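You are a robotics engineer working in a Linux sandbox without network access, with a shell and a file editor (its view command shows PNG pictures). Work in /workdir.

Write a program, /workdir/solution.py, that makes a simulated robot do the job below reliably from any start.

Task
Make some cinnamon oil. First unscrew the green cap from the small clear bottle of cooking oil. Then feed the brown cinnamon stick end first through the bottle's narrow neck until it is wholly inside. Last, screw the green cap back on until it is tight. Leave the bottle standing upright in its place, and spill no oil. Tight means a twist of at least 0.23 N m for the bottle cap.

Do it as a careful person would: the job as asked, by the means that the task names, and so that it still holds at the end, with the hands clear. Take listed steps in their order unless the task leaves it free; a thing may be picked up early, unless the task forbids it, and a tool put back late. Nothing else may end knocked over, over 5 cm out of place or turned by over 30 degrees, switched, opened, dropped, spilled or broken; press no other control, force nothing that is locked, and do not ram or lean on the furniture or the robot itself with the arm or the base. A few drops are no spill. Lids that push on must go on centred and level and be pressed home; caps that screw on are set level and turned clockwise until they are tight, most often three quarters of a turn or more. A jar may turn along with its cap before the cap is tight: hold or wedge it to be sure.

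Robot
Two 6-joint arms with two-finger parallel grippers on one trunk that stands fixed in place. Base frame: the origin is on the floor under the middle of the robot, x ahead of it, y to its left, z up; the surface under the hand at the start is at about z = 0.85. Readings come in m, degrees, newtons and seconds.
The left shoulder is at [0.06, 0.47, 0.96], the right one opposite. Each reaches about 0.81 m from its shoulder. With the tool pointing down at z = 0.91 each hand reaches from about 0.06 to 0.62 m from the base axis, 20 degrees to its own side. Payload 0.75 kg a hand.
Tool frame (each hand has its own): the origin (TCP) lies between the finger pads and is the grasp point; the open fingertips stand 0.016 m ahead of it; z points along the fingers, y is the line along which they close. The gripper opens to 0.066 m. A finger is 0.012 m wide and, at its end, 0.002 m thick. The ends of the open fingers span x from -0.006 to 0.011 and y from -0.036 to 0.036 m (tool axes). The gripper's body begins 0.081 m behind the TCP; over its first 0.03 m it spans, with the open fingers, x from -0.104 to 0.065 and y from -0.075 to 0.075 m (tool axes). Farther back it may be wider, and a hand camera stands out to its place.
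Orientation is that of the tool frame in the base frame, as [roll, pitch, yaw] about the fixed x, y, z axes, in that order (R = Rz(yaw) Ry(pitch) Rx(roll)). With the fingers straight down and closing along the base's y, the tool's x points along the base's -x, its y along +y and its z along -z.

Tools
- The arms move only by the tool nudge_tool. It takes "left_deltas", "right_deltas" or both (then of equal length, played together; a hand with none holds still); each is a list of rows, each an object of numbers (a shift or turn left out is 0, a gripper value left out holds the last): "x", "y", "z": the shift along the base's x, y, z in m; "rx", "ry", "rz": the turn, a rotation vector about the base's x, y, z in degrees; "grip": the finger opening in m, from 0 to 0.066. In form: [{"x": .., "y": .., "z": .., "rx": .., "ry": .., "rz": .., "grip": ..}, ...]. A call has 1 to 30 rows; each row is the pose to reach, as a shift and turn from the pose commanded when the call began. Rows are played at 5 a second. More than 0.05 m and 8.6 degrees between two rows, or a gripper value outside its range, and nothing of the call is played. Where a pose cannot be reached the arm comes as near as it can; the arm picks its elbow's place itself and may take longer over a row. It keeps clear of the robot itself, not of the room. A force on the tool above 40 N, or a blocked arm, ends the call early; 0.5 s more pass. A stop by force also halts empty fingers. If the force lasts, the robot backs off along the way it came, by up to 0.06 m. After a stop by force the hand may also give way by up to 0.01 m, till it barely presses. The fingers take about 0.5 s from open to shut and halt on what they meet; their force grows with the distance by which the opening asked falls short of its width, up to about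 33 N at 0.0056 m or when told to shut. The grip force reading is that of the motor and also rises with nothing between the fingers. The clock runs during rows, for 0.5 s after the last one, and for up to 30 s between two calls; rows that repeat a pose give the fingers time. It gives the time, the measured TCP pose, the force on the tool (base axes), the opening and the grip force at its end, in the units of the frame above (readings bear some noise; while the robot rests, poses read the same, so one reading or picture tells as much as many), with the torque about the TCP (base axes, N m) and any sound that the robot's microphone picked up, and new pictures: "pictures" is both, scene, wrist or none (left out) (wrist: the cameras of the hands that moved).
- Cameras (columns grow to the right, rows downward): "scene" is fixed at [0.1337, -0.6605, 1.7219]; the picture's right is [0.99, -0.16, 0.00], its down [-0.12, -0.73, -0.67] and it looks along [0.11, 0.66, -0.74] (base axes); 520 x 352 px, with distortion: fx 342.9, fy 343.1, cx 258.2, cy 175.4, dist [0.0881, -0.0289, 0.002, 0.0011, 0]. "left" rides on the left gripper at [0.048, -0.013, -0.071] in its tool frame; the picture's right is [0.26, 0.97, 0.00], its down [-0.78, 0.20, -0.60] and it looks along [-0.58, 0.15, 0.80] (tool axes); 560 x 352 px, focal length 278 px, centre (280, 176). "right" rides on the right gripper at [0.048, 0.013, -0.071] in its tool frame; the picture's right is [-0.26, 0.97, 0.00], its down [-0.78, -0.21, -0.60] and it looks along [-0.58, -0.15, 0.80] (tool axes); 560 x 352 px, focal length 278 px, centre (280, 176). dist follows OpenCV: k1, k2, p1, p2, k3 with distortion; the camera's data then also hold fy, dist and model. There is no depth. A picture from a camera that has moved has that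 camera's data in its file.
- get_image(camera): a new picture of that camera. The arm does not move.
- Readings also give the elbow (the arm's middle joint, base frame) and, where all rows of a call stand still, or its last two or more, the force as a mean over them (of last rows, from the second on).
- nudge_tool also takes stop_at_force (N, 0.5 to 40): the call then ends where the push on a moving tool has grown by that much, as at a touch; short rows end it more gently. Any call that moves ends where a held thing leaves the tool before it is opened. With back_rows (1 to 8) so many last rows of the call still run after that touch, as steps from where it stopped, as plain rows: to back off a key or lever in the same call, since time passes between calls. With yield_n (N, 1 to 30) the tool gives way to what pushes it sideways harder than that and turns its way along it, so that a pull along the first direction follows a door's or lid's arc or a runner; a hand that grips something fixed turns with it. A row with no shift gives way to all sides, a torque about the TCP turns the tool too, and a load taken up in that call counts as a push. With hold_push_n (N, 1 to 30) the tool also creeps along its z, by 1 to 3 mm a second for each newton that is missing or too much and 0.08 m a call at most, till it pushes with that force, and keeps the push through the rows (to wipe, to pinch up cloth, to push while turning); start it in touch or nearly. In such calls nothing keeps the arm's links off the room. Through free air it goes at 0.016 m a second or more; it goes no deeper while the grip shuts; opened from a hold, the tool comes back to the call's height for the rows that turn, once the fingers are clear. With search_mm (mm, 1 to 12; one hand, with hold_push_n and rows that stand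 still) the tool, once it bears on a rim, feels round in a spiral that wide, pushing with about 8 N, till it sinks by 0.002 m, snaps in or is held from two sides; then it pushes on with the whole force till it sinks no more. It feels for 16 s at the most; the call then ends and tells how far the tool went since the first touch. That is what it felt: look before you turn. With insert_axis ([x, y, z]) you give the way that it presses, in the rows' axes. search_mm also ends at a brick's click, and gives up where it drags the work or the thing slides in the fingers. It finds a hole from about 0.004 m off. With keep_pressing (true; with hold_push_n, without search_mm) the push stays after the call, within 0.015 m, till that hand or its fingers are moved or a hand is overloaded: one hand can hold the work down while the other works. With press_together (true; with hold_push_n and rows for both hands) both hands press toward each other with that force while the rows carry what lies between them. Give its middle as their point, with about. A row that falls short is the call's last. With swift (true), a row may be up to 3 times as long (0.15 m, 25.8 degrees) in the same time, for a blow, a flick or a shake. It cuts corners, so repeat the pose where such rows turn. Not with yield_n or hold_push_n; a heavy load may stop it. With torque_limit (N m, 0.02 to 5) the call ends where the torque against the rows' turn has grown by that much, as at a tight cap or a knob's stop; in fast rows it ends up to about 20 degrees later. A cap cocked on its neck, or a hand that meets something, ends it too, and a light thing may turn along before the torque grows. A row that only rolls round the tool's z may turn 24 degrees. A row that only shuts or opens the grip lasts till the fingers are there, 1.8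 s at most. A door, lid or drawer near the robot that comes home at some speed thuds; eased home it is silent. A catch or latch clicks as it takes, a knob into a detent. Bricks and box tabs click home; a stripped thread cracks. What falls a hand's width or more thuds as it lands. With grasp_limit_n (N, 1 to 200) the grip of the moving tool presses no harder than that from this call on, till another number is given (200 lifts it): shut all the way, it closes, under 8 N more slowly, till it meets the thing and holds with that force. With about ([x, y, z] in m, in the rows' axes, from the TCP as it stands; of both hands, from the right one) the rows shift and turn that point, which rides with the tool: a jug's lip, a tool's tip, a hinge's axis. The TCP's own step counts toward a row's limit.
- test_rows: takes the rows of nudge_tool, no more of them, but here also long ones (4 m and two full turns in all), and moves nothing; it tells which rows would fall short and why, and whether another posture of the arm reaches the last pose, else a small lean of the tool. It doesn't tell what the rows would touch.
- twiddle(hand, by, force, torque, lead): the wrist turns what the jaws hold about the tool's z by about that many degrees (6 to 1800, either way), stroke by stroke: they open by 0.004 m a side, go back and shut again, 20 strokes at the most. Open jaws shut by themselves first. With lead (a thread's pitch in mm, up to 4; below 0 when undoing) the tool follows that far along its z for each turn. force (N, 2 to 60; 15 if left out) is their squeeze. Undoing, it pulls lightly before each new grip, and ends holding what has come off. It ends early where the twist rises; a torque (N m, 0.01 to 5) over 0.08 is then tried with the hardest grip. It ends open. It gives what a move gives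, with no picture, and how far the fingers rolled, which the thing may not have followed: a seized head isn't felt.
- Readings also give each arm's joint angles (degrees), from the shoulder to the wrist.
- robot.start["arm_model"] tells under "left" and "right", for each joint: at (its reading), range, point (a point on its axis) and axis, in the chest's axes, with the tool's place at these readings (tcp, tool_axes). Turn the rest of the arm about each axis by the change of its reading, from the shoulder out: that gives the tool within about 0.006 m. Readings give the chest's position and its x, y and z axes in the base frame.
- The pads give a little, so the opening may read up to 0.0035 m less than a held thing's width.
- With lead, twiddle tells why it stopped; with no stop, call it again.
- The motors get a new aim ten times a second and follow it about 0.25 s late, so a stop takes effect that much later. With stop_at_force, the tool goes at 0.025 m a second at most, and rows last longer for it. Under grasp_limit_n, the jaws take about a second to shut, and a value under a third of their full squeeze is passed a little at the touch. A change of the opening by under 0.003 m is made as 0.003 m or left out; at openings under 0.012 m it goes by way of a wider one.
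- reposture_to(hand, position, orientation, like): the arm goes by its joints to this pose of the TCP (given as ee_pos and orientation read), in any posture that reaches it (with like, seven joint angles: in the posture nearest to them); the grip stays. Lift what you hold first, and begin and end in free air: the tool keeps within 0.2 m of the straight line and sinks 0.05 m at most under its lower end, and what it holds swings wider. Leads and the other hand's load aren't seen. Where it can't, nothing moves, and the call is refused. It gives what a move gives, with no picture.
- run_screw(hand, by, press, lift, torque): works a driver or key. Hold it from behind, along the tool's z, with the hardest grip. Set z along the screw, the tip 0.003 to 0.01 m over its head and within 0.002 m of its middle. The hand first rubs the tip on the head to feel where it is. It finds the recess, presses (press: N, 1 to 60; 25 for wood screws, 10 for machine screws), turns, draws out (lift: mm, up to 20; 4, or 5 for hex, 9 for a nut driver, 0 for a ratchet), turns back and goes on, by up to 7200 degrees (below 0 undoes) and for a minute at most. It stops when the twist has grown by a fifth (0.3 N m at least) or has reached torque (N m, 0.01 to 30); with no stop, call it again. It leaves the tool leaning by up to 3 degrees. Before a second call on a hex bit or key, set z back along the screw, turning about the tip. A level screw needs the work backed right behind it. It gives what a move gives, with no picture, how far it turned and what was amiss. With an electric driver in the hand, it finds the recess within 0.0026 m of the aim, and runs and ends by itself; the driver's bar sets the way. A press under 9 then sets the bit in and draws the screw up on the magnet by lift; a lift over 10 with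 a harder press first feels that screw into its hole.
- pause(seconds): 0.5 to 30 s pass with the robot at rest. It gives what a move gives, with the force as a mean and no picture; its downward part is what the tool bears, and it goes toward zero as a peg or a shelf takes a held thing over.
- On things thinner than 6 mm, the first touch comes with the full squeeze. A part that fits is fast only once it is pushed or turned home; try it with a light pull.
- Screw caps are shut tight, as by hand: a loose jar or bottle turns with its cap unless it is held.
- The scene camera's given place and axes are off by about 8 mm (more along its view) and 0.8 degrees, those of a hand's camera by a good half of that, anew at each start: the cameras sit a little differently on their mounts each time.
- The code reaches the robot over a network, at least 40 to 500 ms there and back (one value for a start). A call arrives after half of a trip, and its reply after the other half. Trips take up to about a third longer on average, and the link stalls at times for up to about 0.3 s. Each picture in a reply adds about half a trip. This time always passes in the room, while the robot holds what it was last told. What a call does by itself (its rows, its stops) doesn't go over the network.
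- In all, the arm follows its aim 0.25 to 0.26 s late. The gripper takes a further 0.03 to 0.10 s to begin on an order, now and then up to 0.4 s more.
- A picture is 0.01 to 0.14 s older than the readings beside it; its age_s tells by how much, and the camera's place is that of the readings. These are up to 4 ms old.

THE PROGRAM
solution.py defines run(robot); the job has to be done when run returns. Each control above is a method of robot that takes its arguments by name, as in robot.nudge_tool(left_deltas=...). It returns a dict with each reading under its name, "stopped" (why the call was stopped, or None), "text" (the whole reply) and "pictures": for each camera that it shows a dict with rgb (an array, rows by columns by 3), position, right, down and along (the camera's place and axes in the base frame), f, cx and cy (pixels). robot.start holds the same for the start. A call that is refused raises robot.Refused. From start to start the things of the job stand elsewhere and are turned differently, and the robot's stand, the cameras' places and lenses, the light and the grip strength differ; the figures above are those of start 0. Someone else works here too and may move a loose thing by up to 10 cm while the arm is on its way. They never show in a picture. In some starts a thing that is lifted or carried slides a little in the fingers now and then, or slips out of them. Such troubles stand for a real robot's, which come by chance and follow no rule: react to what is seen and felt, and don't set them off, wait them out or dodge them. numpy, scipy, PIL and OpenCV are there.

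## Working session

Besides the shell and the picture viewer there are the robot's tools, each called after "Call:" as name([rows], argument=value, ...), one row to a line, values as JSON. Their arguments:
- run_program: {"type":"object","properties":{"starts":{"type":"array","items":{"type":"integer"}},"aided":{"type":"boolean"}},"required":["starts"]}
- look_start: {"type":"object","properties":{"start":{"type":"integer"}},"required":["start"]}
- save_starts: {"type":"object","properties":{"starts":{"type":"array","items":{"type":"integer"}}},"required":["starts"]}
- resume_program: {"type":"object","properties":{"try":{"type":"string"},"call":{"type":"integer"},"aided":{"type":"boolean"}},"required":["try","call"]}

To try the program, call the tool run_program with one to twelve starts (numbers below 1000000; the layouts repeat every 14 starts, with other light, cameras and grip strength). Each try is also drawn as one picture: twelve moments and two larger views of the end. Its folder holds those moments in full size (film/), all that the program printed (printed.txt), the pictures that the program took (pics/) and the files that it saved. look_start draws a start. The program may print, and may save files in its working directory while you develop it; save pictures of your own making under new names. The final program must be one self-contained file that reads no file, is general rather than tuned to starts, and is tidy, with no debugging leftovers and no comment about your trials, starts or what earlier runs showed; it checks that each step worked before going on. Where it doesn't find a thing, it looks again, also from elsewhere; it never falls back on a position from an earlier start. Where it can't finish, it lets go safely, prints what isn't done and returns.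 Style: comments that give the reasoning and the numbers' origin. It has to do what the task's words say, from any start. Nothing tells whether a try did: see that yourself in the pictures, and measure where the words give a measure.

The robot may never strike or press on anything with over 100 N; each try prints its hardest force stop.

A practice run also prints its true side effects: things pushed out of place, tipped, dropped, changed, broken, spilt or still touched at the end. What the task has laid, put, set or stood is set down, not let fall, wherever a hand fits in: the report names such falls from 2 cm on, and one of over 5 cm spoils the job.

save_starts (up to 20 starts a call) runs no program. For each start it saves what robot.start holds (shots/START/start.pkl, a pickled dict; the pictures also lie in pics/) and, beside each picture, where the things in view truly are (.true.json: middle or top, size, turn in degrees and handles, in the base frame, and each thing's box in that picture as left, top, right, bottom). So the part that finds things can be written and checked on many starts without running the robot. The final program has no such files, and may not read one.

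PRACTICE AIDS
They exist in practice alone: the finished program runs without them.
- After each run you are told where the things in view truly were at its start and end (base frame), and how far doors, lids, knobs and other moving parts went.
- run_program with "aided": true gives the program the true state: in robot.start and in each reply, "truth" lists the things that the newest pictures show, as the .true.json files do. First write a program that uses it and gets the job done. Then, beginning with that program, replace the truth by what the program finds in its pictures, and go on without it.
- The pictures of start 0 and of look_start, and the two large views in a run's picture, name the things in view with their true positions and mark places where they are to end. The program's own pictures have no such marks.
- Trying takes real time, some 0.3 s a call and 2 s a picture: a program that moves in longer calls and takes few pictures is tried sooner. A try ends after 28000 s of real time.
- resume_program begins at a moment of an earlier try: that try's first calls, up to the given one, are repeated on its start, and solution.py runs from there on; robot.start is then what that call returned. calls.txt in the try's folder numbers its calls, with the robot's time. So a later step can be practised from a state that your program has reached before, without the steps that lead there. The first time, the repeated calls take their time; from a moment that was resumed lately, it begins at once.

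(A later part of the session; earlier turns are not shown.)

View /tmp/m_check.png

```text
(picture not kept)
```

```bash
cd /workdir; sed -n 420,900p solution.py
```

```text
    def ridge(at, n):
        return sample(image, at) - np.maximum(sample(image, at + width * n), sample(image, at - width * n))

    steps = np.arange(-within, within, 0.0012)
    centres = at_height(near, RING_Z) + np.stack(np.meshgrid(steps, steps, [0.0]), -1).reshape(-1, 3)
    centres = centres[view.inside(view.project(centres), 6)]
    if not len(centres):
        return None
    normals = normals_of(view, at_height(near, RING_Z) + RING_R * out, tangents)[1]
    score = np.clip(ridge(view.project(centres[:, None] + RING_R * out[::2]), normals[::2]), -4, 14) @ weights[::2]
    centre = centres[np.argmax(score)]
    for reach in (4, 3, 2, 2):
        points = centre + RING_R * out
        pixels, normals = normals_of(view, points, tangents)
        ridges, height = find_peaks(ridge, pixels, normals, reach)
        used = weights * (height > 4) * view.inside(pixels, reach + 1)

        def gaps(d):
            return ((view.project(points + d) - ridges) * normals).sum(1)

        def misfit(d):
            return np.r_[softened(gaps(d) * used, 0.7), d / 0.05, (centre[2] + d[2] - RING_Z) / play]
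        shift = least_squares(misfit, np.zeros(3), x_scale=1e-3).x
        share = np.sum(used * (np.abs(gaps(shift)) < 1.2)) / weights.sum()
        centre = centre + shift
    return centre if share > least else None


# ---- the cinnamon stick

def redness(rgb):
    """About 0.35 on cinnamon, down to 0.13 under glare; under 0.1 on the steel."""
    return (rgb[..., 0] - rgb[..., 1]) / (rgb[..., 0] + 20)


def hue(rgb):
    """Where green lies between blue (0) and red (1), whatever the brightness: 0.25 to 0.35
    on cinnamon, under 0.2 on pink and red things, over 0.4 on the oil and on pale wood."""
    return (rgb[..., 1] - rgb[..., 2]) / np.maximum(rgb[..., 0] - rgb[..., 2], 1)


def stick_at(view, middle, way, level=0.13):
    """Whether most of the stick's expected middle line, give or take half
    its width, is brown, and browner than what lies to either side."""
    line = middle + np.linspace(-0.035, 0.035, 15)[:, None, None] * way
    aside = np.outer([-1.4, -0.5, -0.25, 0, 0.25, 0.5, 1.4], STICK_W * unit(np.cross(middle - view.origin, way)))
    red = sample(redness(view.smooth()), view.project(line + aside))
    return np.mean(red[:, 1:-1].max(1) > np.maximum(level, red[:, [0, -1]].max(1) + level / 2)) > 0.7


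def sticks_in(view, hung=None):
    """Sticks that the picture may show on the counter, likeliest first: (middle, direction).
    One can stand on end only if it has dropped so, near the place where it `hung` upright."""
    rgb, found = view.smooth(0.6), []
    for level in (0.30, 0.21, 0.13):      # glare pales the stick; its mirror image widens it
        for blob in blobs(redness(rgb) > level, 15):
            if not view.inside(blob).all() or view.ray(blob)[:, 2].max() > -0.2:
                continue
            points = view.on_level(blob, COUNTER + STICK_H / 2)
            spread, ways = np.linalg.eigh(np.cov(points[:, :2].T))
            way, middle, width = at_height(ways[:, 1], 0), points.mean(0), np.sqrt(12 * max(spread[0], 0))
            way *= np.sign(way @ (middle - view.origin)) or 1
            off_colour = abs(hue(rgb[blob[:, 1].astype(int), blob[:, 0].astype(int)].mean(0)) - 0.31) / 0.04
            if not 0.005 < width < 0.034 or off_colour > 4:
                continue
            # The far end shows crisply by its top rim; the near one is hollow and runs into its mirror image.
            far, near = ((view.on_level(blob, COUNTER + STICK_H) - middle) @ way).max(), ((points - middle) @ way).min()
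            doubt = np.hypot((far - near - STICK_L) / 0.007, off_colour) + max(0, width - 0.018) / 0.004
            if doubt < 4:
                found.append((doubt, middle + (far - STICK_L / 2) * way, way))
            # One that stands on end looks like one that points away from the camera: the far end is its top.
            top = view.on_level(blob, COUNTER + STICK_L)
            middle = top[top @ way > (top @ way).max() - STICK_W].mean(0) - STICK_L / 2 * UP
            if hung is not None and np.linalg.norm((middle - hung)[:2]) < 0.18 and stick_at(view, middle, UP, 0.22):
                found.append((4 + off_colour, middle, UP))
    found = [f[1:] for f in sorted(found, key=lambda f: f[0]) if on_counter(f[1])]
    return [f for i, f in enumerate(found) if all(np.linalg.norm(f[0] - g[0]) > 0.03 for g in found[:i])]


def confirmed(stick, view):
    """The stick's middle and direction, bettered by a second picture; None if that doesn't show it there.
    Glare on an end shifts a find by up to 10 mm along the stick."""
    for middle, way in sticks_in(view, stick[0]):
        if np.linalg.norm(middle - stick[0]) < 0.015 and abs(way @ stick[1]) > 0.98:
            return (middle + stick[0]) / 2, way
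    return None


def hanging_stick(view, grip, tip):
    """Two pixels on the middle line of the stick that is expected to run from `grip` (just
    clear of the fingers) to `tip`; the second is its free end. None if it isn't seen."""
    rgb = view.smooth(0.6)
    image = np.clip(redness(rgb), 0, 0.3) * np.exp(-((hue(rgb) - 0.31) / 0.16) ** 2)
    top, end = view.project(np.array([grip, tip]))
    scale, length = view.pixels_per_m(tip), np.linalg.norm(end - top)
    half = (STICK_W + STICK_H) / 4 * scale

    def contrast(at, n):
        return (sample(image, at + 0.45 * half * n) + sample(image, at - 0.45 * half * n)
                - sample(image, at + 1.6 * half * n) - sample(image, at - 1.6 * half * n)) / 2

    # It may have swung or slid in the fingers: try lines up to 40 degrees and 15 mm off.
    swung = np.arctan2(*(end - top)[::-1]) + np.radians(np.arange(-40, 41, 2.0))
    ways = np.column_stack([np.cos(swung), np.sin(swung)])[:, None, None]
    normals = ways[..., ::-1] * [1, -1]
    lines = (top + normals * np.arange(-0.015 * scale, 0.015 * scale)[:, None, None]
             + ways * np.linspace(0, 0.75 * length, 16)[:, None])
    score = contrast(lines, normals).mean(2)
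    i, j = np.unravel_index(np.argmax(score), score.shape)
    top, way, normal = lines[i, j, 0], ways[i, 0, 0], normals[i, 0, 0]
    if score[i, j] < 0.06:
        return None
    # The end is where the middle line stops looking like the stick.
    steps = np.arange(0, length + 0.025 * scale, 0.5)
    brown = sum(sample(image, top + way * steps[:, None] + k * half * normal) for k in (-0.4, 0, 0.4)) / 3
    own = np.median(brown[steps < 0.6 * length])
    reach = steps[np.argmax(np.cumsum(np.minimum(brown, own) - own / 2))]
    # Its two edges give the middle line to a fraction of a pixel.
    steps = np.linspace(0.05, 0.92, 24) * reach
    line, normals = top + way * steps[:, None], np.tile(normal, (24, 1))
    one, rise = find_edges(-image, line + half * normal, normals, 4)
    other, fall = find_edges(-image, line - half * normal, -normals, 4)
    offsets, used = ((one + other) / 2 - line) @ normal, np.minimum(rise, fall) > 0.1 * own
    if used.sum() < 8:
        return None
    a, b = least_squares(lambda x: softened((x[0] + x[1] * steps / reach - offsets)[used], 0.5), [0.0, 0.0]).x
    return np.array([top + a * normal, top + reach * way + (a + b) * normal])


def stick_inside(view, bottle):
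    """Whether a view from below shows the stick afloat in the open bottle: against the
    ceiling, its top stands out of the oil into the shoulder, and the neck is clear."""
    red = redness(view.smooth())
    sideways = flat(heading_of(bottle - view.origin) + 90)
    row = at_height(bottle, RING_Z) + np.linspace(-0.016, 0.016, 17)[:, None, None] * sideways
    shoulder, neck = (sample(red, view.project(row + np.linspace(*heights, 10)[:, None] * UP))
                      for heights in ((-0.038, -0.026), (0.01, 0.026)))
    brown = np.median([shoulder, neck]) + 0.08        # the stick covers less than half of either
    return np.mean(shoulder > brown) > 0.06 and np.mean(neck > brown) < 0.15

# ---------------------------------------------------------------- the arms

JOINTS = [0, 1, 3, 4, 5, 6]     # the third of the seven readings belongs to no joint
STILL = 0.04                    # degrees; a smaller move of a joint is left out
# The hand in its tool frame: the body with its camera and the wrist; and a finger, from its pad outward.
BODY = np.array([*product(np.linspace(-0.104, 0.07, 6), np.linspace(-0.075, 0.075, 5), (-0.081, -0.13)),
                 *product((-0.04, 0.04), (-0.04, 0.04), (-0.17, -0.22))])
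FINGER = np.array([[x, y, z] for x in (-0.01, 0.015) for y, z in ((0.003, 0.016), (0.017, -0.015), (0.03, -0.05))])


class Link:
    """The robot, and its newest readings."""

    def __init__(self, robot):
        self.robot, self.reading, self.arms = robot, robot.start, []
        self.gains = {camera: colour_gains(picture["rgb"]) for camera, picture in robot.start["pictures"].items()}

    def call(self, control, **arguments):
        try:
            reply = getattr(self.robot, control)(**arguments)
        except self.robot.Refused as refusal:
            raise Refusal(f"the robot refused {control}: {refusal}") from None
        if "left_ee_pos" in reply:
            self.reading = reply
        if reply["stopped"]:
            for arm in self.arms:
                arm.aim = arm.joints()      # a stop makes the measured poses the commanded ones
            raise Trouble(reply["stopped"])
        return reply

    def balanced(self, reply, camera):
        """The reply's picture from that camera, rid of its cast. The common ceiling keeps burnt-out spots white."""
        picture, gains = reply["pictures"][camera], self.gains[camera]
        return {**picture, "rgb": np.minimum(picture["rgb"] * gains, 255 * gains.min())}

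    def scene(self):
        return View(self.balanced(self.call("get_image", camera="scene"), "scene"))


class Arm:
    """One arm. All poses are true ones, as far as the calibration knows them: the
    joints' zeros are off by up to 4 degrees, which is most of the readings' error."""

    def __init__(self, link, hand):
        self.link, self.hand = link, hand
        link.arms.append(self)
        start = link.robot.start
        model, chest = start["arm_model"][hand], np.array(start["chest position"])
        self.home = np.array(model["at"])[JOINTS]
        self.limits = np.array(model["range"])[JOINTS]
        self.pivots = np.array(model["point"])[JOINTS] + chest
        self.axes = unit(np.array(model["axis"])[JOINTS])
        self.tcp = np.array(model["tcp"]) + chest
        self.tool_axes = Rotation.from_matrix(np.array(model["tool_axes"]).T).as_matrix()
        self.shoulder = self.pivots[1]
        self.hand_sign = np.sign(self.axes[0, 2])       # the two arms mirror each other
        self.zero, self.shift, self.mount_shift = np.zeros(6), np.zeros(3), np.zeros(3)
        self.load = np.zeros((0, 3))                    # points of a held thing, in the tool frame
        self.aim = self.joints()                        # the joint angles last commanded
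        self.learnt = np.zeros((2, 6))                  # corrections to band() in the present posture
        picture = View(start["pictures"][hand])
        p, R = self.read_pose()
        self.mount = R.T @ (picture.origin - p), Rotation.from_matrix(R.T @ picture.axes).as_matrix()

    # ---- kinematics

    def chain(self, q):
        """Tool place and axes, and each joint's pivot and axis, at joint angles q."""
        R, t, pivots, axes = np.eye(3), np.zeros(3), [], []
        for pivot, axis, step in zip(self.pivots, self.axes, turn(self.axes * (q - self.home)[:, None])):
            pivots.append(R @ pivot + t)
            axes.append(R @ axis)
            t = t + R @ (pivot - step @ pivot)
            R = R @ step
        return R @ self.tcp + t, R @ self.tool_axes, np.array(pivots), np.array(axes)

    def _gap(self, q, p, R):
        """Pose error at q (a radian counts as the hand's length, 0.2 m) and its Jacobian per degree."""
        here, axes_here, pivots, axes = self.chain(q)
        gap = np.r_[p - here, 0.2 * np.radians(turn_of(R @ axes_here.T))]
        return gap, np.radians(np.vstack([np.cross(axes, here - pivots).T, 0.2 * axes.T]))

    def solve_near(self, p, R, q):
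        """Joint readings, found from q on, at which the tool truly has this pose; or None."""
        for _ in range(40):
            gap, J = self._gap(q + self.zero, p - self.shift, R)
            if np.linalg.norm(gap) < 3e-5:
                return q
            step = np.linalg.solve(J.T @ J + 3e-9 * np.eye(6), J.T @ gap)
            q = np.clip(q + step * min(1, 25 / np.abs(step).max()), self.limits[:, 0] + 2, self.limits[:, 1] - 2)
        return None

    def solve(self, p, R):
        """As solve_near, in the posture whose forearm is least rolled; where that is
        nearly a tie, in the one whose wrist is bent as at the start."""
        waist = self.heading(p) * self.hand_sign
        found = [self.solve_near(p, R, np.array([waist, 10, 90, roll, pitch, spin], float))
                 for roll, pitch, spin in ((0, 60, 0), (0, -50, 0), (0, 60, 140), (0, 60, -140),
                                           (0, -50, 140), (0, -50, -140))]
        return min((q for q in found if q is not None), default=None,
                   key=lambda q: abs(q[3]) + 0.1 * abs(q[5]) + 50 * (q[4] < 0))

    def shape(self):
        """Points all over the hand and what it holds, in the tool frame."""
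        finger = FINGER + [0, self.opening() / 2, 0]
        return np.vstack([BODY, finger, finger * [1, -1, 1], self.load])

    def hull(self, q):
        """The same points at joint readings q."""
        p, R = self.pose(q)
        return p + self.shape() @ R.T

    def heading(self, p):
        return heading_of(p - self.shoulder)

    # ---- readings

    def read(self, name):
        return self.link.reading[f"{self.hand}_{name}"]

    def read_pose(self):
        R = Rotation.from_euler("xyz", self.read("orientation"), degrees=True).as_matrix()
        return np.array(self.read("ee_pos")), R

    def joints(self):
        """The joint readings; the finer reading of the tool's pose undoes their rounding."""
        q = np.array(self.read("joint angles"))[JOINTS]
        gap, J = self._gap(q, *self.read_pose())
        return q + np.linalg.solve(J.T @ J + 1e-5 * np.eye(6), J.T @ gap)

    def pose(self, q=None):
        p, R = self.chain((self.joints() if q is None else q) + self.zero)[:2]
        return p + self.shift, R

    def opening(self):
        return self.read("gripper_width")

    def grips(self, widths):
        return widths[0] < self.opening() < widths[1] and self.read("gripper_force") > 5

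    def view(self, picture, q):
        p, R = self.pose(q)
        return View(picture, p + R @ (self.mount[0] + self.mount_shift), R @ self.mount[1])

    def picture(self, grip=None):
        """A picture at rest, and the joint readings."""
        self.play([self.command(self.joints())] * (1 if grip is None else 3), grip, pictures="wrist")
        return self.link.balanced(self.link.reading, self.hand), self.joints()

    def look(self):
        return self.view(*self.picture())

    # ---- moves

    def band(self, q):
        """How far the command must lie from each joint to get it moving down and up its range: friction
        and sag hold it until then. The figures are measured means; the shoulder's sag grows with the reach."""
        reach = np.linalg.norm((self.chain(q)[0] - self.shoulder)[:2])
        return np.array([[-0.13, -0.5 - 2.9 * reach, -0.7, -0.2, -0.36, -0.18], [0.13, -0.25, 0.0, 0.2, 0.12, 0.18]])

    def command(self, q, way=0.0):
        """The command that brings joints moving `way` to q. One that is to stay is held
        midway in its band: at the edge it would creep on by half a millimetre a second."""
        low, high = self.band(q) + self.learnt
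        return q + np.where(way > STILL, high, np.where(way < -STILL, low, (low + high) / 2))

    def play(self, aims, grip=None, **options):
        """Commands these joint angles one after the other, in rows short of the limits of 0.05 m and 8.6 degrees."""
        steps = []
        for before, aim in zip([self.aim] + aims, aims):
            (p0, R0), (p, R) = self.chain(before)[:2], self.chain(aim)[:2]
            count = int(max(np.linalg.norm(p - p0) / 0.045, np.linalg.norm(turn_of(R @ R0.T)) / 8.3)) + 1
            steps += list(np.linspace(before, aim, count + 1)[1:])
        for first in range(0, len(steps), 30):
            p0, R0 = self.chain(self.aim)[:2]
            rows = []
            for self.aim in steps[first:first + 30]:
                p, R = self.chain(self.aim)[:2]
                rows.append(dict(zip(("x", "y", "z", "rx", "ry", "rz"), map(float, np.r_[p - p0, turn_of(R @ R0.T)]))))
            if grip is not None:
                rows[0]["grip"] = grip
            self.link.call("nudge_tool", **{f"{self.hand}_deltas": rows}, **options)

    def line(self, p, R, step):
        """Joint readings along the straight way to a pose, `step` m or 6 degrees apart."""
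        q = self.joints()
        p0, R0 = self.pose(q)
        rotation = turn_of(R @ R0.T)
        count = int(np.ceil(max(np.linalg.norm(p - p0) / step, np.linalg.norm(rotation) / 6, 1e-6)))
        path = [q]
        for share in np.arange(1, count + 1) / count:
            q = self.solve_near(p0 + share * (p - p0), turn(share * rotation) @ R0, q)
            if q is None:
                raise Trouble(f"the {self.hand} hand cannot reach {np.round(p, 3)} on a straight way")
            path.append(q)

    def glide(self, p, R, step=0.02, free=False, **options):
        """Moves straight to a pose, once. After a `free` move, one that touched nothing, it notes
        how far each joint stayed behind its command: that depends on posture and load."""
        path = self.line(p, R, step)
        ways = [path[-1] - path[0]] * (len(path) - 1) if len(path) < 6 else 3 * np.diff(path, axis=0)
        aims = [self.command(q, way) for q, way in zip(path[1:], ways)]
        self.play(aims + aims[-1:] * 3 + [self.command(path[-1])], **options)
        if free:
            q = self.joints()
            behind = np.clip(aims[-1] - q - self.band(q), -1.6, 1.6)
            self.learnt = np.where([ways[-1] < -STILL, ways[-1] > STILL], behind, self.learnt)

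    def off(self, p, R):
        here, axes = self.pose()
        return np.linalg.norm(p - here), np.linalg.norm(turn_of(R @ axes.T))

    def move(self, p, R, within=0.003, tries=5, **options):
        """Moves straight to a pose in free air and corrects until the readings are there."""
        for _ in range(tries):
            far, turned = self.off(p, R)
            if far < within and turned < max(0.5, 400 * within):
                return
            self.glide(p, R, free=True, **options)
        if self.off(p, R)[0] > within + 0.006:
            raise Trouble(f"the {self.hand} hand did not get to {np.round(p, 3)}")

    def travel(self, q, splits=2):
        """Goes by the joints to the readings q: straight rows stall where the wrist is stretched out."""
        self.learnt = np.zeros((2, 6))
        aim = np.clip(self.command(q, q - self.joints()), *self.limits.T)
        p, R = self.chain(aim)[:2]
        with warnings.catch_warnings():
            warnings.simplefilter("ignore")     # a level tool is in gimbal lock; any of its angle triples will do
            orientation = Rotation.from_matrix(R).as_euler("xyz", degrees=True)
        try:
            self.link.call("reposture_to", hand=self.hand, position=p.tolist(), orientation=orientation.tolist(),
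                           like=np.insert(aim, 2, 0.0).tolist())
        except Refusal:
            if not splits:
                raise
            # A wide swing is refused, but its parts are not. Don't stop where the wrist is stretched out.
            stops = np.linspace(self.joints(), q, 7)[[3, 2, 4]]
            for stop in (max(stops, key=lambda stop: min(abs(stop[4]), 15)), q):
                self.travel(stop, splits - 1)
            return
        self.aim = aim
        if self.off(*self.pose(q))[0] > 0.03:
            raise Trouble(f"the {self.hand} arm did not arrive")

    def grip(self, opening, force=None):
        """Opens or shuts the fingers where the hand is."""
        limit = {} if force is None else {"grasp_limit_n": force}
        self.play([self.aim] * 4, grip=opening, **limit)

    def lean(self, shift):
        """Has the hand press on what it touches, as if to move on by `shift`."""
        q = self.joints()
        p, R = self.pose(q)
        goal = self.line(p + shift, R, 1.0)[-1]
        self.play([self.command(goal, goal - q)])

    def twist(self, by, step):
        """Turns the downward hand about its own axis, anticlockwise from above, rising with the thread."""
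        aims = []
        for turned in np.linspace(0, by, int(np.ceil(abs(by) / step)) + 1)[1:]:
            q = self.aim + [0, 0, 0, 0, 0, turned]
            p, R = self.pose(q)
            aims.append(self.solve_near(p + UP * PITCH * turned / 360, R, q))
        if any(aim is None for aim in aims):
            raise Trouble(f"the {self.hand} wrist cannot turn any farther")
        self.play(aims + aims[-1:] * 2)

    # ---- calibration

    def calibrate(self, sightings, known=None):
        """Finds the joints' zeros from sightings [(joint readings, cap's middle in camera axes)]
        of one standing cap. Gives that cap's middle and the worst misfit, in standard errors.
        The wrist's zeros may be some 3 degrees off, those of the big joints under 1."""
        def misfit(x):
            gaps = []
            for q, seen in sightings:
                p, R = self.chain(q + x[:6])[:2]
                gap = ((at_height(x[9:11], CAP_Z) - p - x[6:9]) @ R - self.mount[0] - x[11:]) @ self.mount[1] - seen
                distance, way = np.linalg.norm(seen), unit(seen)
                # Sideways a picture is good to a pixel; the distance comes from the size, to 2 %.
                gaps.append((gap - way * (gap @ way)) / (0.0004 + 0.002 * distance)
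                            + way * (gap @ way) / (0.001 + 0.013 * distance))
            place = np.zeros(2) if known is None else (x[9:11] - known[:2]) / 0.002
            sideways = 1e-4 if known is None else 0.008
            return np.concatenate(gaps + [x[:6] / [0.6, 0.8, 0.8, 3, 3, 3], x[6:9] / [sideways, sideways, 0.004],
                                          place, x[11:] / 0.0007])
        p, R = self.pose(sightings[-1][0])
        guess = np.r_[self.zero, self.shift, (p + R @ (self.mount[0] + self.mount[1] @ sightings[-1][1]))[:2], 0, 0, 0]
        fit = least_squares(misfit, guess, x_scale=np.r_[np.ones(6), np.full(8, 0.005)])
        self.zero, self.shift, self.mount_shift = fit.x[:6], fit.x[6:9], fit.x[11:]
        return at_height(fit.x[9:], CAP_Z), np.linalg.norm(fit.fun[:3 * len(sightings)].reshape(-1, 3), axis=1).max()


# ---------------------------------------------------------------- the job

# Spots on the counter's bare front, chosen by the arms' reach.
WORK = np.array([0.33, 0.12, CAP_Z])        # the left hand reaches the cap from above here, the right one from the side
ASIDE = np.array([0.45, -0.15, CAP_Z])      # a second spot for the bottle, should it be in a hand's way at the first
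HANDY = np.array([0.33, -0.06, COUNTER])    # here the right hand can take the stick, clear of both
SPARE = np.array([0.33, 0.32, COUNTER])     # before the left arm, to put the cap down
TIPPING = np.array([0.29, 0.20, COUNTER])   # with the bottle away, the left hand has room to swing here

GRIP_Z = COUNTER + 0.085                    # the bottle's straight wall, under its shoulder
CAP_DEPTH = 0.006                           # the cap's middle this far beyond the TCP keeps the fingertips off the ring
PINCH = np.array([0.004, 0, 0.0115])        # the stick lies here in the tool frame, between the last 9 mm of the pads
STUB = 0.018                                # this much of it stands out behind them, so that a small slide is no loss
STICK_VIEW = np.array([-0.024, 0, 0.07])    # with its middle here in the tool frame, the camera sees the whole stick
# Openings that tell that the fingers hold a thing: its width, less up to 3.5 mm that the pads give.
BOTTLE_GRIP, CAP_GRIP, STICK_GRIP = (0.044, 0.056), (0.026, 0.034), (0.007, 0.017)
TIGHT = 0.30                                # N m; the 0.23 asked for, and the scatter of the wrist's friction
SPIN = 168.0                                # the last joint's range is 175 degrees either way

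# Places to look from: degrees aside from the straight reach, pitch, roll, and the thing's x and z in the tool frame.
RIGHT_VIEWS = [(0, 50, 0, -0.04, 0.17), (0, 50, 70, -0.015, 0.10), (0, 50, -70, -0.015, 0.10),
               (22, 10, 0, -0.04, 0.13), (-22, 10, 0, -0.04, 0.13), (0, 5, 0, -0.06, 0.15)]
LEFT_VIEWS = [(0, 55, 0, -0.04, 0.16), (25, 55, 0, -0.01, 0.09), (-25, 55, 0, -0.01, 0.09),
              (0, 90, 0, 0, 0.10), (0, 90, 110, 0, 0.05), (0, 90, -110, 0, 0.05)]
STICK_VIEWS = [(aside, 75, 0, -0.04, 0.17) for aside in (0, 25, -25, 0)]


def grazing(R):
    """The TCP's height at which the fingers' lowest corner is 1 mm off the counter."""
    return COUNTER + 0.001 - (R @ [0.0093, 0, 0.016])[2]


def stick_line(middle, way):
    return middle + np.linspace(-0.5, 0.5, 5)[:, None] * STICK_L * way


class Job:
    def __init__(self, robot):
        self.link = Link(robot)
        self.left, self.right = Arm(self.link, "left"), Arm(self.link, "right")
        self.bottle = None          # where the bottle stands now, at the height of its shut cap
        self.place = None           # where it belongs
        self.shut = True            # whether the cap is on it
        self.stick_seen = []        # where the stick lay when last seen
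        self.hung = None            # where it was last to hang upright
```

Call:
run_program(starts=[343,439,252,237,256,3020,227,261,365,395,437,3001])

```text
start 343: the program ran to its end; ended at 519 s after 249 calls; force stops 0; side effects: none; picture: runs/072_start343/film.png
truly, at the start (base frame, m): cooking oil bottle middle [0.37, -0.008, 0.939], turned -98.0 degrees; cinnamon stick middle [0.464, -0.282, 0.856], turned -11.0 degrees; bottle cap middle [0.37, -0.008, 1.023], turned -98.0 degrees; saucepan lid middle [0.5, 0.667, 0.965], turned 90.0 degrees; saucepan middle [0.5, 0.75, 0.899], turned 90.0 degrees; dahlia middle [0.66, 0.338, 0.952], turned -1.0 degrees; bud vase middle [0.633, 0.35, 0.917], turned 0.0 degrees
truly, at the end (base frame, m): cooking oil bottle middle [0.372, -0.005, 0.939], turned -98.0 degrees; bottle cap middle [0.372, -0.005, 1.023], turned -34.0 degrees; saucepan lid middle [0.5, 0.667, 0.965], turned 90.0 degrees; saucepan middle [0.5, 0.75, 0.899], turned 90.0 degrees; dahlia middle [0.66, 0.338, 0.952], turned -1.0 degrees; bud vase middle [0.633, 0.35, 0.917], turned 0.0 degrees
The cap turned 273 degrees and took a twist of 0.73 N m.
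Done: the stick is in the oil, the cap is tight and the bottle stands in its place.

start 439: the program ran to its end; ended at 415 s after 224 calls; force stops 0; side effects: none; picture: runs/072_start439/film.png
truly, at the start (base frame, m): cooking oil bottle middle [0.412, 0.045, 0.939], turned 116.0 degrees; cinnamon stick middle [0.524, -0.243, 0.856], turned 115.0 degrees; saucepan lid middle [0.55, 0.517, 0.965], turned 90.0 degrees; saucepan middle [0.55, 0.6, 0.899], turned 90.0 degrees
truly, at the end (base frame, m): cooking oil bottle middle [0.414, 0.048, 0.939], turned 113.0 degrees; saucepan lid middle [0.55, 0.517, 0.965], turned 90.0 degrees; saucepan middle [0.55, 0.6, 0.899], turned 90.0 degrees
The cap turned 274 degrees and took a twist of 0.62 N m.
Done: the stick is in the oil, the cap is tight and the bottle stands in its place.

start 252: the program ran to its end; ended at 421 s after 202 calls; force stops 0; side effects: none; picture: runs/072_start252/film.png
truly, at the start (base frame, m): cooking oil bottle middle [0.305, 0.061, 0.939], turned -155.0 degrees; cinnamon stick middle [0.459, -0.028, 0.856], turned 14.0 degrees; saucepan lid middle [0.5, 0.717, 0.965], turned 90.0 degrees; teaspoon middle [0.54, -0.54, 0.857], turned 90.0 degrees; dahlia middle [0.66, 0.388, 0.952], turned -1.0 degrees; bottle cap middle [0.305, 0.061, 1.023], turned -155.0 degrees; bud vase middle [0.633, 0.4, 0.917], turned 0.0 degrees; saucepan middle [0.5, 0.8, 0.899], turned 90.0 degrees; bottle cap middle [0.569, 0.18, 0.961], turned 0.0 degrees
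truly, at the end (base frame, m): cooking oil bottle middle [0.306, 0.063, 0.939], turned -155.0 degrees; teaspoon middle [0.54, -0.54, 0.857], turned 90.0 degrees; bottle cap middle [0.306, 0.063, 1.023], turned -89.0 degrees
The cap turned 273 degrees and took a twist of 0.60 N m.
Done: the stick is in the oil, the cap is tight and the bottle stands in its place.

start 237: the program ran to its end; ended at 380 s after 219 calls; force stops 0; side effects: none; picture: runs/072_start237/film.png
truly, at the start (base frame, m): cooking oil bottle middle [0.444, 0.06, 0.939], turned 152.0 degrees; cinnamon stick middle [0.418, -0.16, 0.856], turned 31.0 degrees; saucepan lid middle [0.5, 0.717, 0.965], turned 90.0 degrees; teaspoon middle [0.54, -0.54, 0.857], turned 90.0 degrees; dahlia middle [0.66, 0.388, 0.952], turned -1.0 degrees; saucepan middle [0.5, 0.8, 0.899], turned 90.0 degrees; bud vase middle [0.633, 0.4, 0.917], turned 0.0 degrees
truly, at the end (base frame, m): cooking oil bottle middle [0.446, 0.063, 0.939], turned 150.0 degrees; teaspoon middle [0.54, -0.54, 0.857], turned 90.0 degrees; dahlia middle [0.66, 0.388, 0.952], turned -1.0 degrees; bud vase middle [0.633, 0.4, 0.917], turned 0.0 degrees
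The cap turned 274 degrees and took a twist of 0.46 N m.
Done: the stick is in the oil, the cap is tight and the bottle stands in its place.

start 256: the program ran to its end; ended at 278 s after 164 calls; force stops 0; side effects: none; picture: runs/072_start256/film.png
truly, at the start (base frame, m): cooking oil bottle middle [0.336, 0.114, 0.939], turned 50.0 degrees; cinnamon stick middle [0.466, -0.178, 0.856], turned 178.0 degrees; saucepan lid middle [0.55, 0.617, 0.965], turned 90.0 degrees; bottle cap middle [0.336, 0.114, 1.023], turned 50.0 degrees; saucepan middle [0.55, 0.7, 0.899], turned 90.0 degrees; teaspoon middle [0.59, -0.64, 0.857], turned 90.0 degrees
truly, at the end (base frame, m): cooking oil bottle middle [0.332, 0.114, 0.939], turned 50.0 degrees; saucepan lid middle [0.55, 0.617, 0.965], turned 90.0 degrees; bottle cap middle [0.332, 0.114, 1.023], turned 116.0 degrees; saucepan middle [0.55, 0.7, 0.899], turned 90.0 degrees; teaspoon middle [0.59, -0.64, 0.857], turned 90.0 degrees
The cap turned 273 degrees and took a twist of 0.54 N m.
Done: the stick is in the oil, the cap is tight and the bottle stands in its place.

start 3020: the program ran to its end; ended at 405 s after 209 calls; force stops 0; side effects: none; picture: runs/072_start3020/film.png
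truly, at the start (base frame, m): cooking oil bottle middle [0.324, 0.022, 0.939], turned 177.0 degrees; cinnamon stick middle [0.255, -0.14, 0.856], turned -81.0 degrees; saucepan lid middle [0.5, 0.717, 0.965], turned 90.0 degrees; teaspoon middle [0.54, -0.54, 0.857], turned 90.0 degrees; dahlia middle [0.66, 0.388, 0.952], turned -1.0 degrees; saucepan middle [0.5, 0.8, 0.899], turned 90.0 degrees; bud vase middle [0.633, 0.4, 0.917], turned 0.0 degrees; chilli sauce bottle middle [0.517, 0.18, 0.908], turned 0.0 degrees
truly, at the end (base frame, m): cooking oil bottle middle [0.326, 0.021, 0.939], turned 175.0 degrees; saucepan lid middle [0.5, 0.717, 0.965], turned 90.0 degrees; teaspoon middle [0.54, -0.54, 0.857], turned 90.0 degrees; dahlia middle [0.66, 0.388, 0.952], turned -1.0 degrees; saucepan middle [0.5, 0.8, 0.899], turned 90.0 degrees; bud vase middle [0.633, 0.4, 0.917], turned 0.0 degrees
The cap turned 274 degrees and took a twist of 0.58 N m.
Done: the stick is in the oil, the cap is tight and the bottle stands in its place.

start 227: the program ran to its end; ended at 384 s after 223 calls; force stops 0; side effects: none; picture: runs/072_start227/film.png
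truly, at the start (base frame, m): cooking oil bottle middle [0.397, 0.108, 0.939], turned 91.0 degrees; cinnamon stick middle [0.398, -0.294, 0.856], turned 40.0 degrees; saucepan lid middle [0.5, 0.617, 0.965], turned 90.0 degrees; saucepan middle [0.5, 0.7, 0.899], turned 90.0 degrees; bottle cap middle [0.397, 0.108, 1.023], turned 91.0 degrees; teaspoon middle [0.54, -0.64, 0.857], turned 90.0 degrees
truly, at the end (base frame, m): cooking oil bottle middle [0.398, 0.108, 0.939], turned 91.0 degrees; saucepan lid middle [0.5, 0.617, 0.965], turned 90.0 degrees; saucepan middle [0.5, 0.7, 0.899], turned 90.0 degrees; bottle cap middle [0.398, 0.108, 1.023], turned 151.0 degrees; teaspoon middle [0.54, -0.64, 0.857], turned 90.0 degrees
Setback in putting the cinnamon stick in: stopped (right hand): the held thing left the tool; the commanded pose is now the measured one.
The cap turned 272 degrees and took a twist of 0.55 N m.
Done: the stick is in the oil, the cap is tight and the bottle stands in its place.

start 261: the program ran to its end; ended at 480 s after 272 calls; force stops 0; side effects: none; picture: runs/072_start261/film.png
truly, at the start (base frame, m): cooking oil bottle middle [0.268, -0.03, 0.939], turned -31.0 degrees; cinnamon stick middle [0.455, -0.054, 0.856], turned 5.0 degrees; bottle cap middle [0.268, -0.03, 1.023], turned -31.0 degrees; saucepan lid middle [0.5, 0.667, 0.965], turned 90.0 degrees; saucepan middle [0.5, 0.75, 0.899], turned 90.0 degrees; dahlia middle [0.66, 0.338, 0.952], turned -1.0 degrees; bud vase middle [0.633, 0.35, 0.917], turned 0.0 degrees
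truly, at the end (base frame, m): cooking oil bottle middle [0.265, -0.03, 0.939], turned -30.0 degrees; bottle cap middle [0.265, -0.03, 1.023], turned 29.0 degrees; saucepan lid middle [0.5, 0.667, 0.965], turned 90.0 degrees; saucepan middle [0.5, 0.75, 0.899], turned 90.0 degrees; dahlia middle [0.66, 0.338, 0.952], turned -1.0 degrees; bud vase middle [0.633, 0.35, 0.917], turned 0.0 degrees
The cap turned 273 degrees and took a twist of 0.66 N m.
Done: the stick is in the oil, the cap is tight and the bottle stands in its place.

start 365: the program ran to its end; ended at 448 s after 238 calls; force stops 0; side effects: none; picture: runs/072_start365/film.png
truly, at the start (base frame, m): cooking oil bottle middle [0.497, 0.099, 0.939], turned 145.0 degrees; cinnamon stick middle [0.477, -0.046, 0.856], turned 45.0 degrees; saucepan lid middle [0.5, 0.617, 0.965], turned 90.0 degrees; saucepan middle [0.5, 0.7, 0.899], turned 90.0 degrees; teaspoon middle [0.54, -0.64, 0.857], turned 90.0 degrees; bottle cap middle [0.497, 0.099, 1.023], turned 145.0 degrees; dahlia middle [0.66, 0.288, 0.952], turned -1.0 degrees
truly, at the end (base frame, m): cooking oil bottle middle [0.496, 0.102, 0.939], turned 147.0 degrees; saucepan lid middle [0.5, 0.617, 0.965], turned 90.0 degrees; saucepan middle [0.5, 0.7, 0.899], turned 90.0 degrees; teaspoon middle [0.54, -0.64, 0.857], turned 90.0 degrees; bottle cap middle [0.496, 0.102, 1.023], turned -147.0 degrees
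The cap turned 274 degrees and took a twist of 0.43 N m.
Done: the stick is in the oil, the cap is tight and the bottle stands in its place.

start 395: the program ran to its end; ended at 413 s after 202 calls; force stops 0; side effects: none; picture: runs/072_start395/film.png
truly, at the start (base frame, m): cooking oil bottle middle [0.397, 0.108, 0.939], turned 91.0 degrees; cinnamon stick middle [0.398, -0.294, 0.856], turned 40.0 degrees; saucepan lid middle [0.5, 0.617, 0.965], turned 90.0 degrees; saucepan middle [0.5, 0.7, 0.899], turned 90.0 degrees; bottle cap middle [0.397, 0.108, 1.023], turned 91.0 degrees; teaspoon middle [0.54, -0.64, 0.857], turned 90.0 degrees
truly, at the end (base frame, m): cooking oil bottle middle [0.396, 0.11, 0.939], turned 92.0 degrees; bottle cap middle [0.396, 0.11, 1.023], turned 156.0 degrees; teaspoon middle [0.54, -0.64, 0.857], turned 90.0 degrees
The cap turned 273 degrees and took a twist of 0.77 N m.
Done: the stick is in the oil, the cap is tight and the bottle stands in its place.

start 437: the program ran to its end; ended at 340 s after 199 calls; force stops 0; side effects: none; picture: runs/072_start437/film.png
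truly, at the start (base frame, m): cooking oil bottle middle [0.397, 0.108, 0.939], turned 91.0 degrees; cinnamon stick middle [0.398, -0.294, 0.856], turned 40.0 degrees; saucepan lid middle [0.5, 0.617, 0.965], turned 90.0 degrees; saucepan middle [0.5, 0.7, 0.899], turned 90.0 degrees; bottle cap middle [0.397, 0.108, 1.023], turned 91.0 degrees; teaspoon middle [0.54, -0.64, 0.857], turned 90.0 degrees
truly, at the end (base frame, m): cooking oil bottle middle [0.398, 0.108, 0.939], turned 91.0 degrees; saucepan lid middle [0.5, 0.617, 0.965], turned 90.0 degrees; saucepan middle [0.5, 0.7, 0.899], turned 90.0 degrees; bottle cap middle [0.398, 0.108, 1.024], turned 159.0 degrees; teaspoon middle [0.54, -0.64, 0.857], turned 90.0 degrees
The cap turned 266 degrees and took a twist of 0.47 N m.
Done: the stick is in the oil, the cap is tight and the bottle stands in its place.

start 3001: the program ran to its end; ended at 513 s after 309 calls; force stops 0; side effects: none; picture: runs/072_start3001/film.png
truly, at the start (base frame, m): cooking oil bottle middle [0.412, 0.045, 0.939], turned 116.0 degrees; cinnamon stick middle [0.524, -0.243, 0.856], turned 115.0 degrees; saucepan lid middle [0.55, 0.517, 0.965], turned 90.0 degrees; saucepan middle [0.55, 0.6, 0.899], turned 90.0 degrees
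truly, at the end (base frame, m): cooking oil bottle middle [0.412, 0.044, 0.939], turned 116.0 degrees; saucepan lid middle [0.55, 0.517, 0.965], turned 90.0 degrees; saucepan middle [0.55, 0.6, 0.899], turned 90.0 degrees
Setback in putting the cinnamon stick in: stopped in row 4 (right hand): the held thing left the tool; the commanded pose is now the measured one.
The cap turned 273 degrees and took a twist of 0.60 N m.
Done: the stick is in the oil, the cap is tight and the bottle stands in its place.
```

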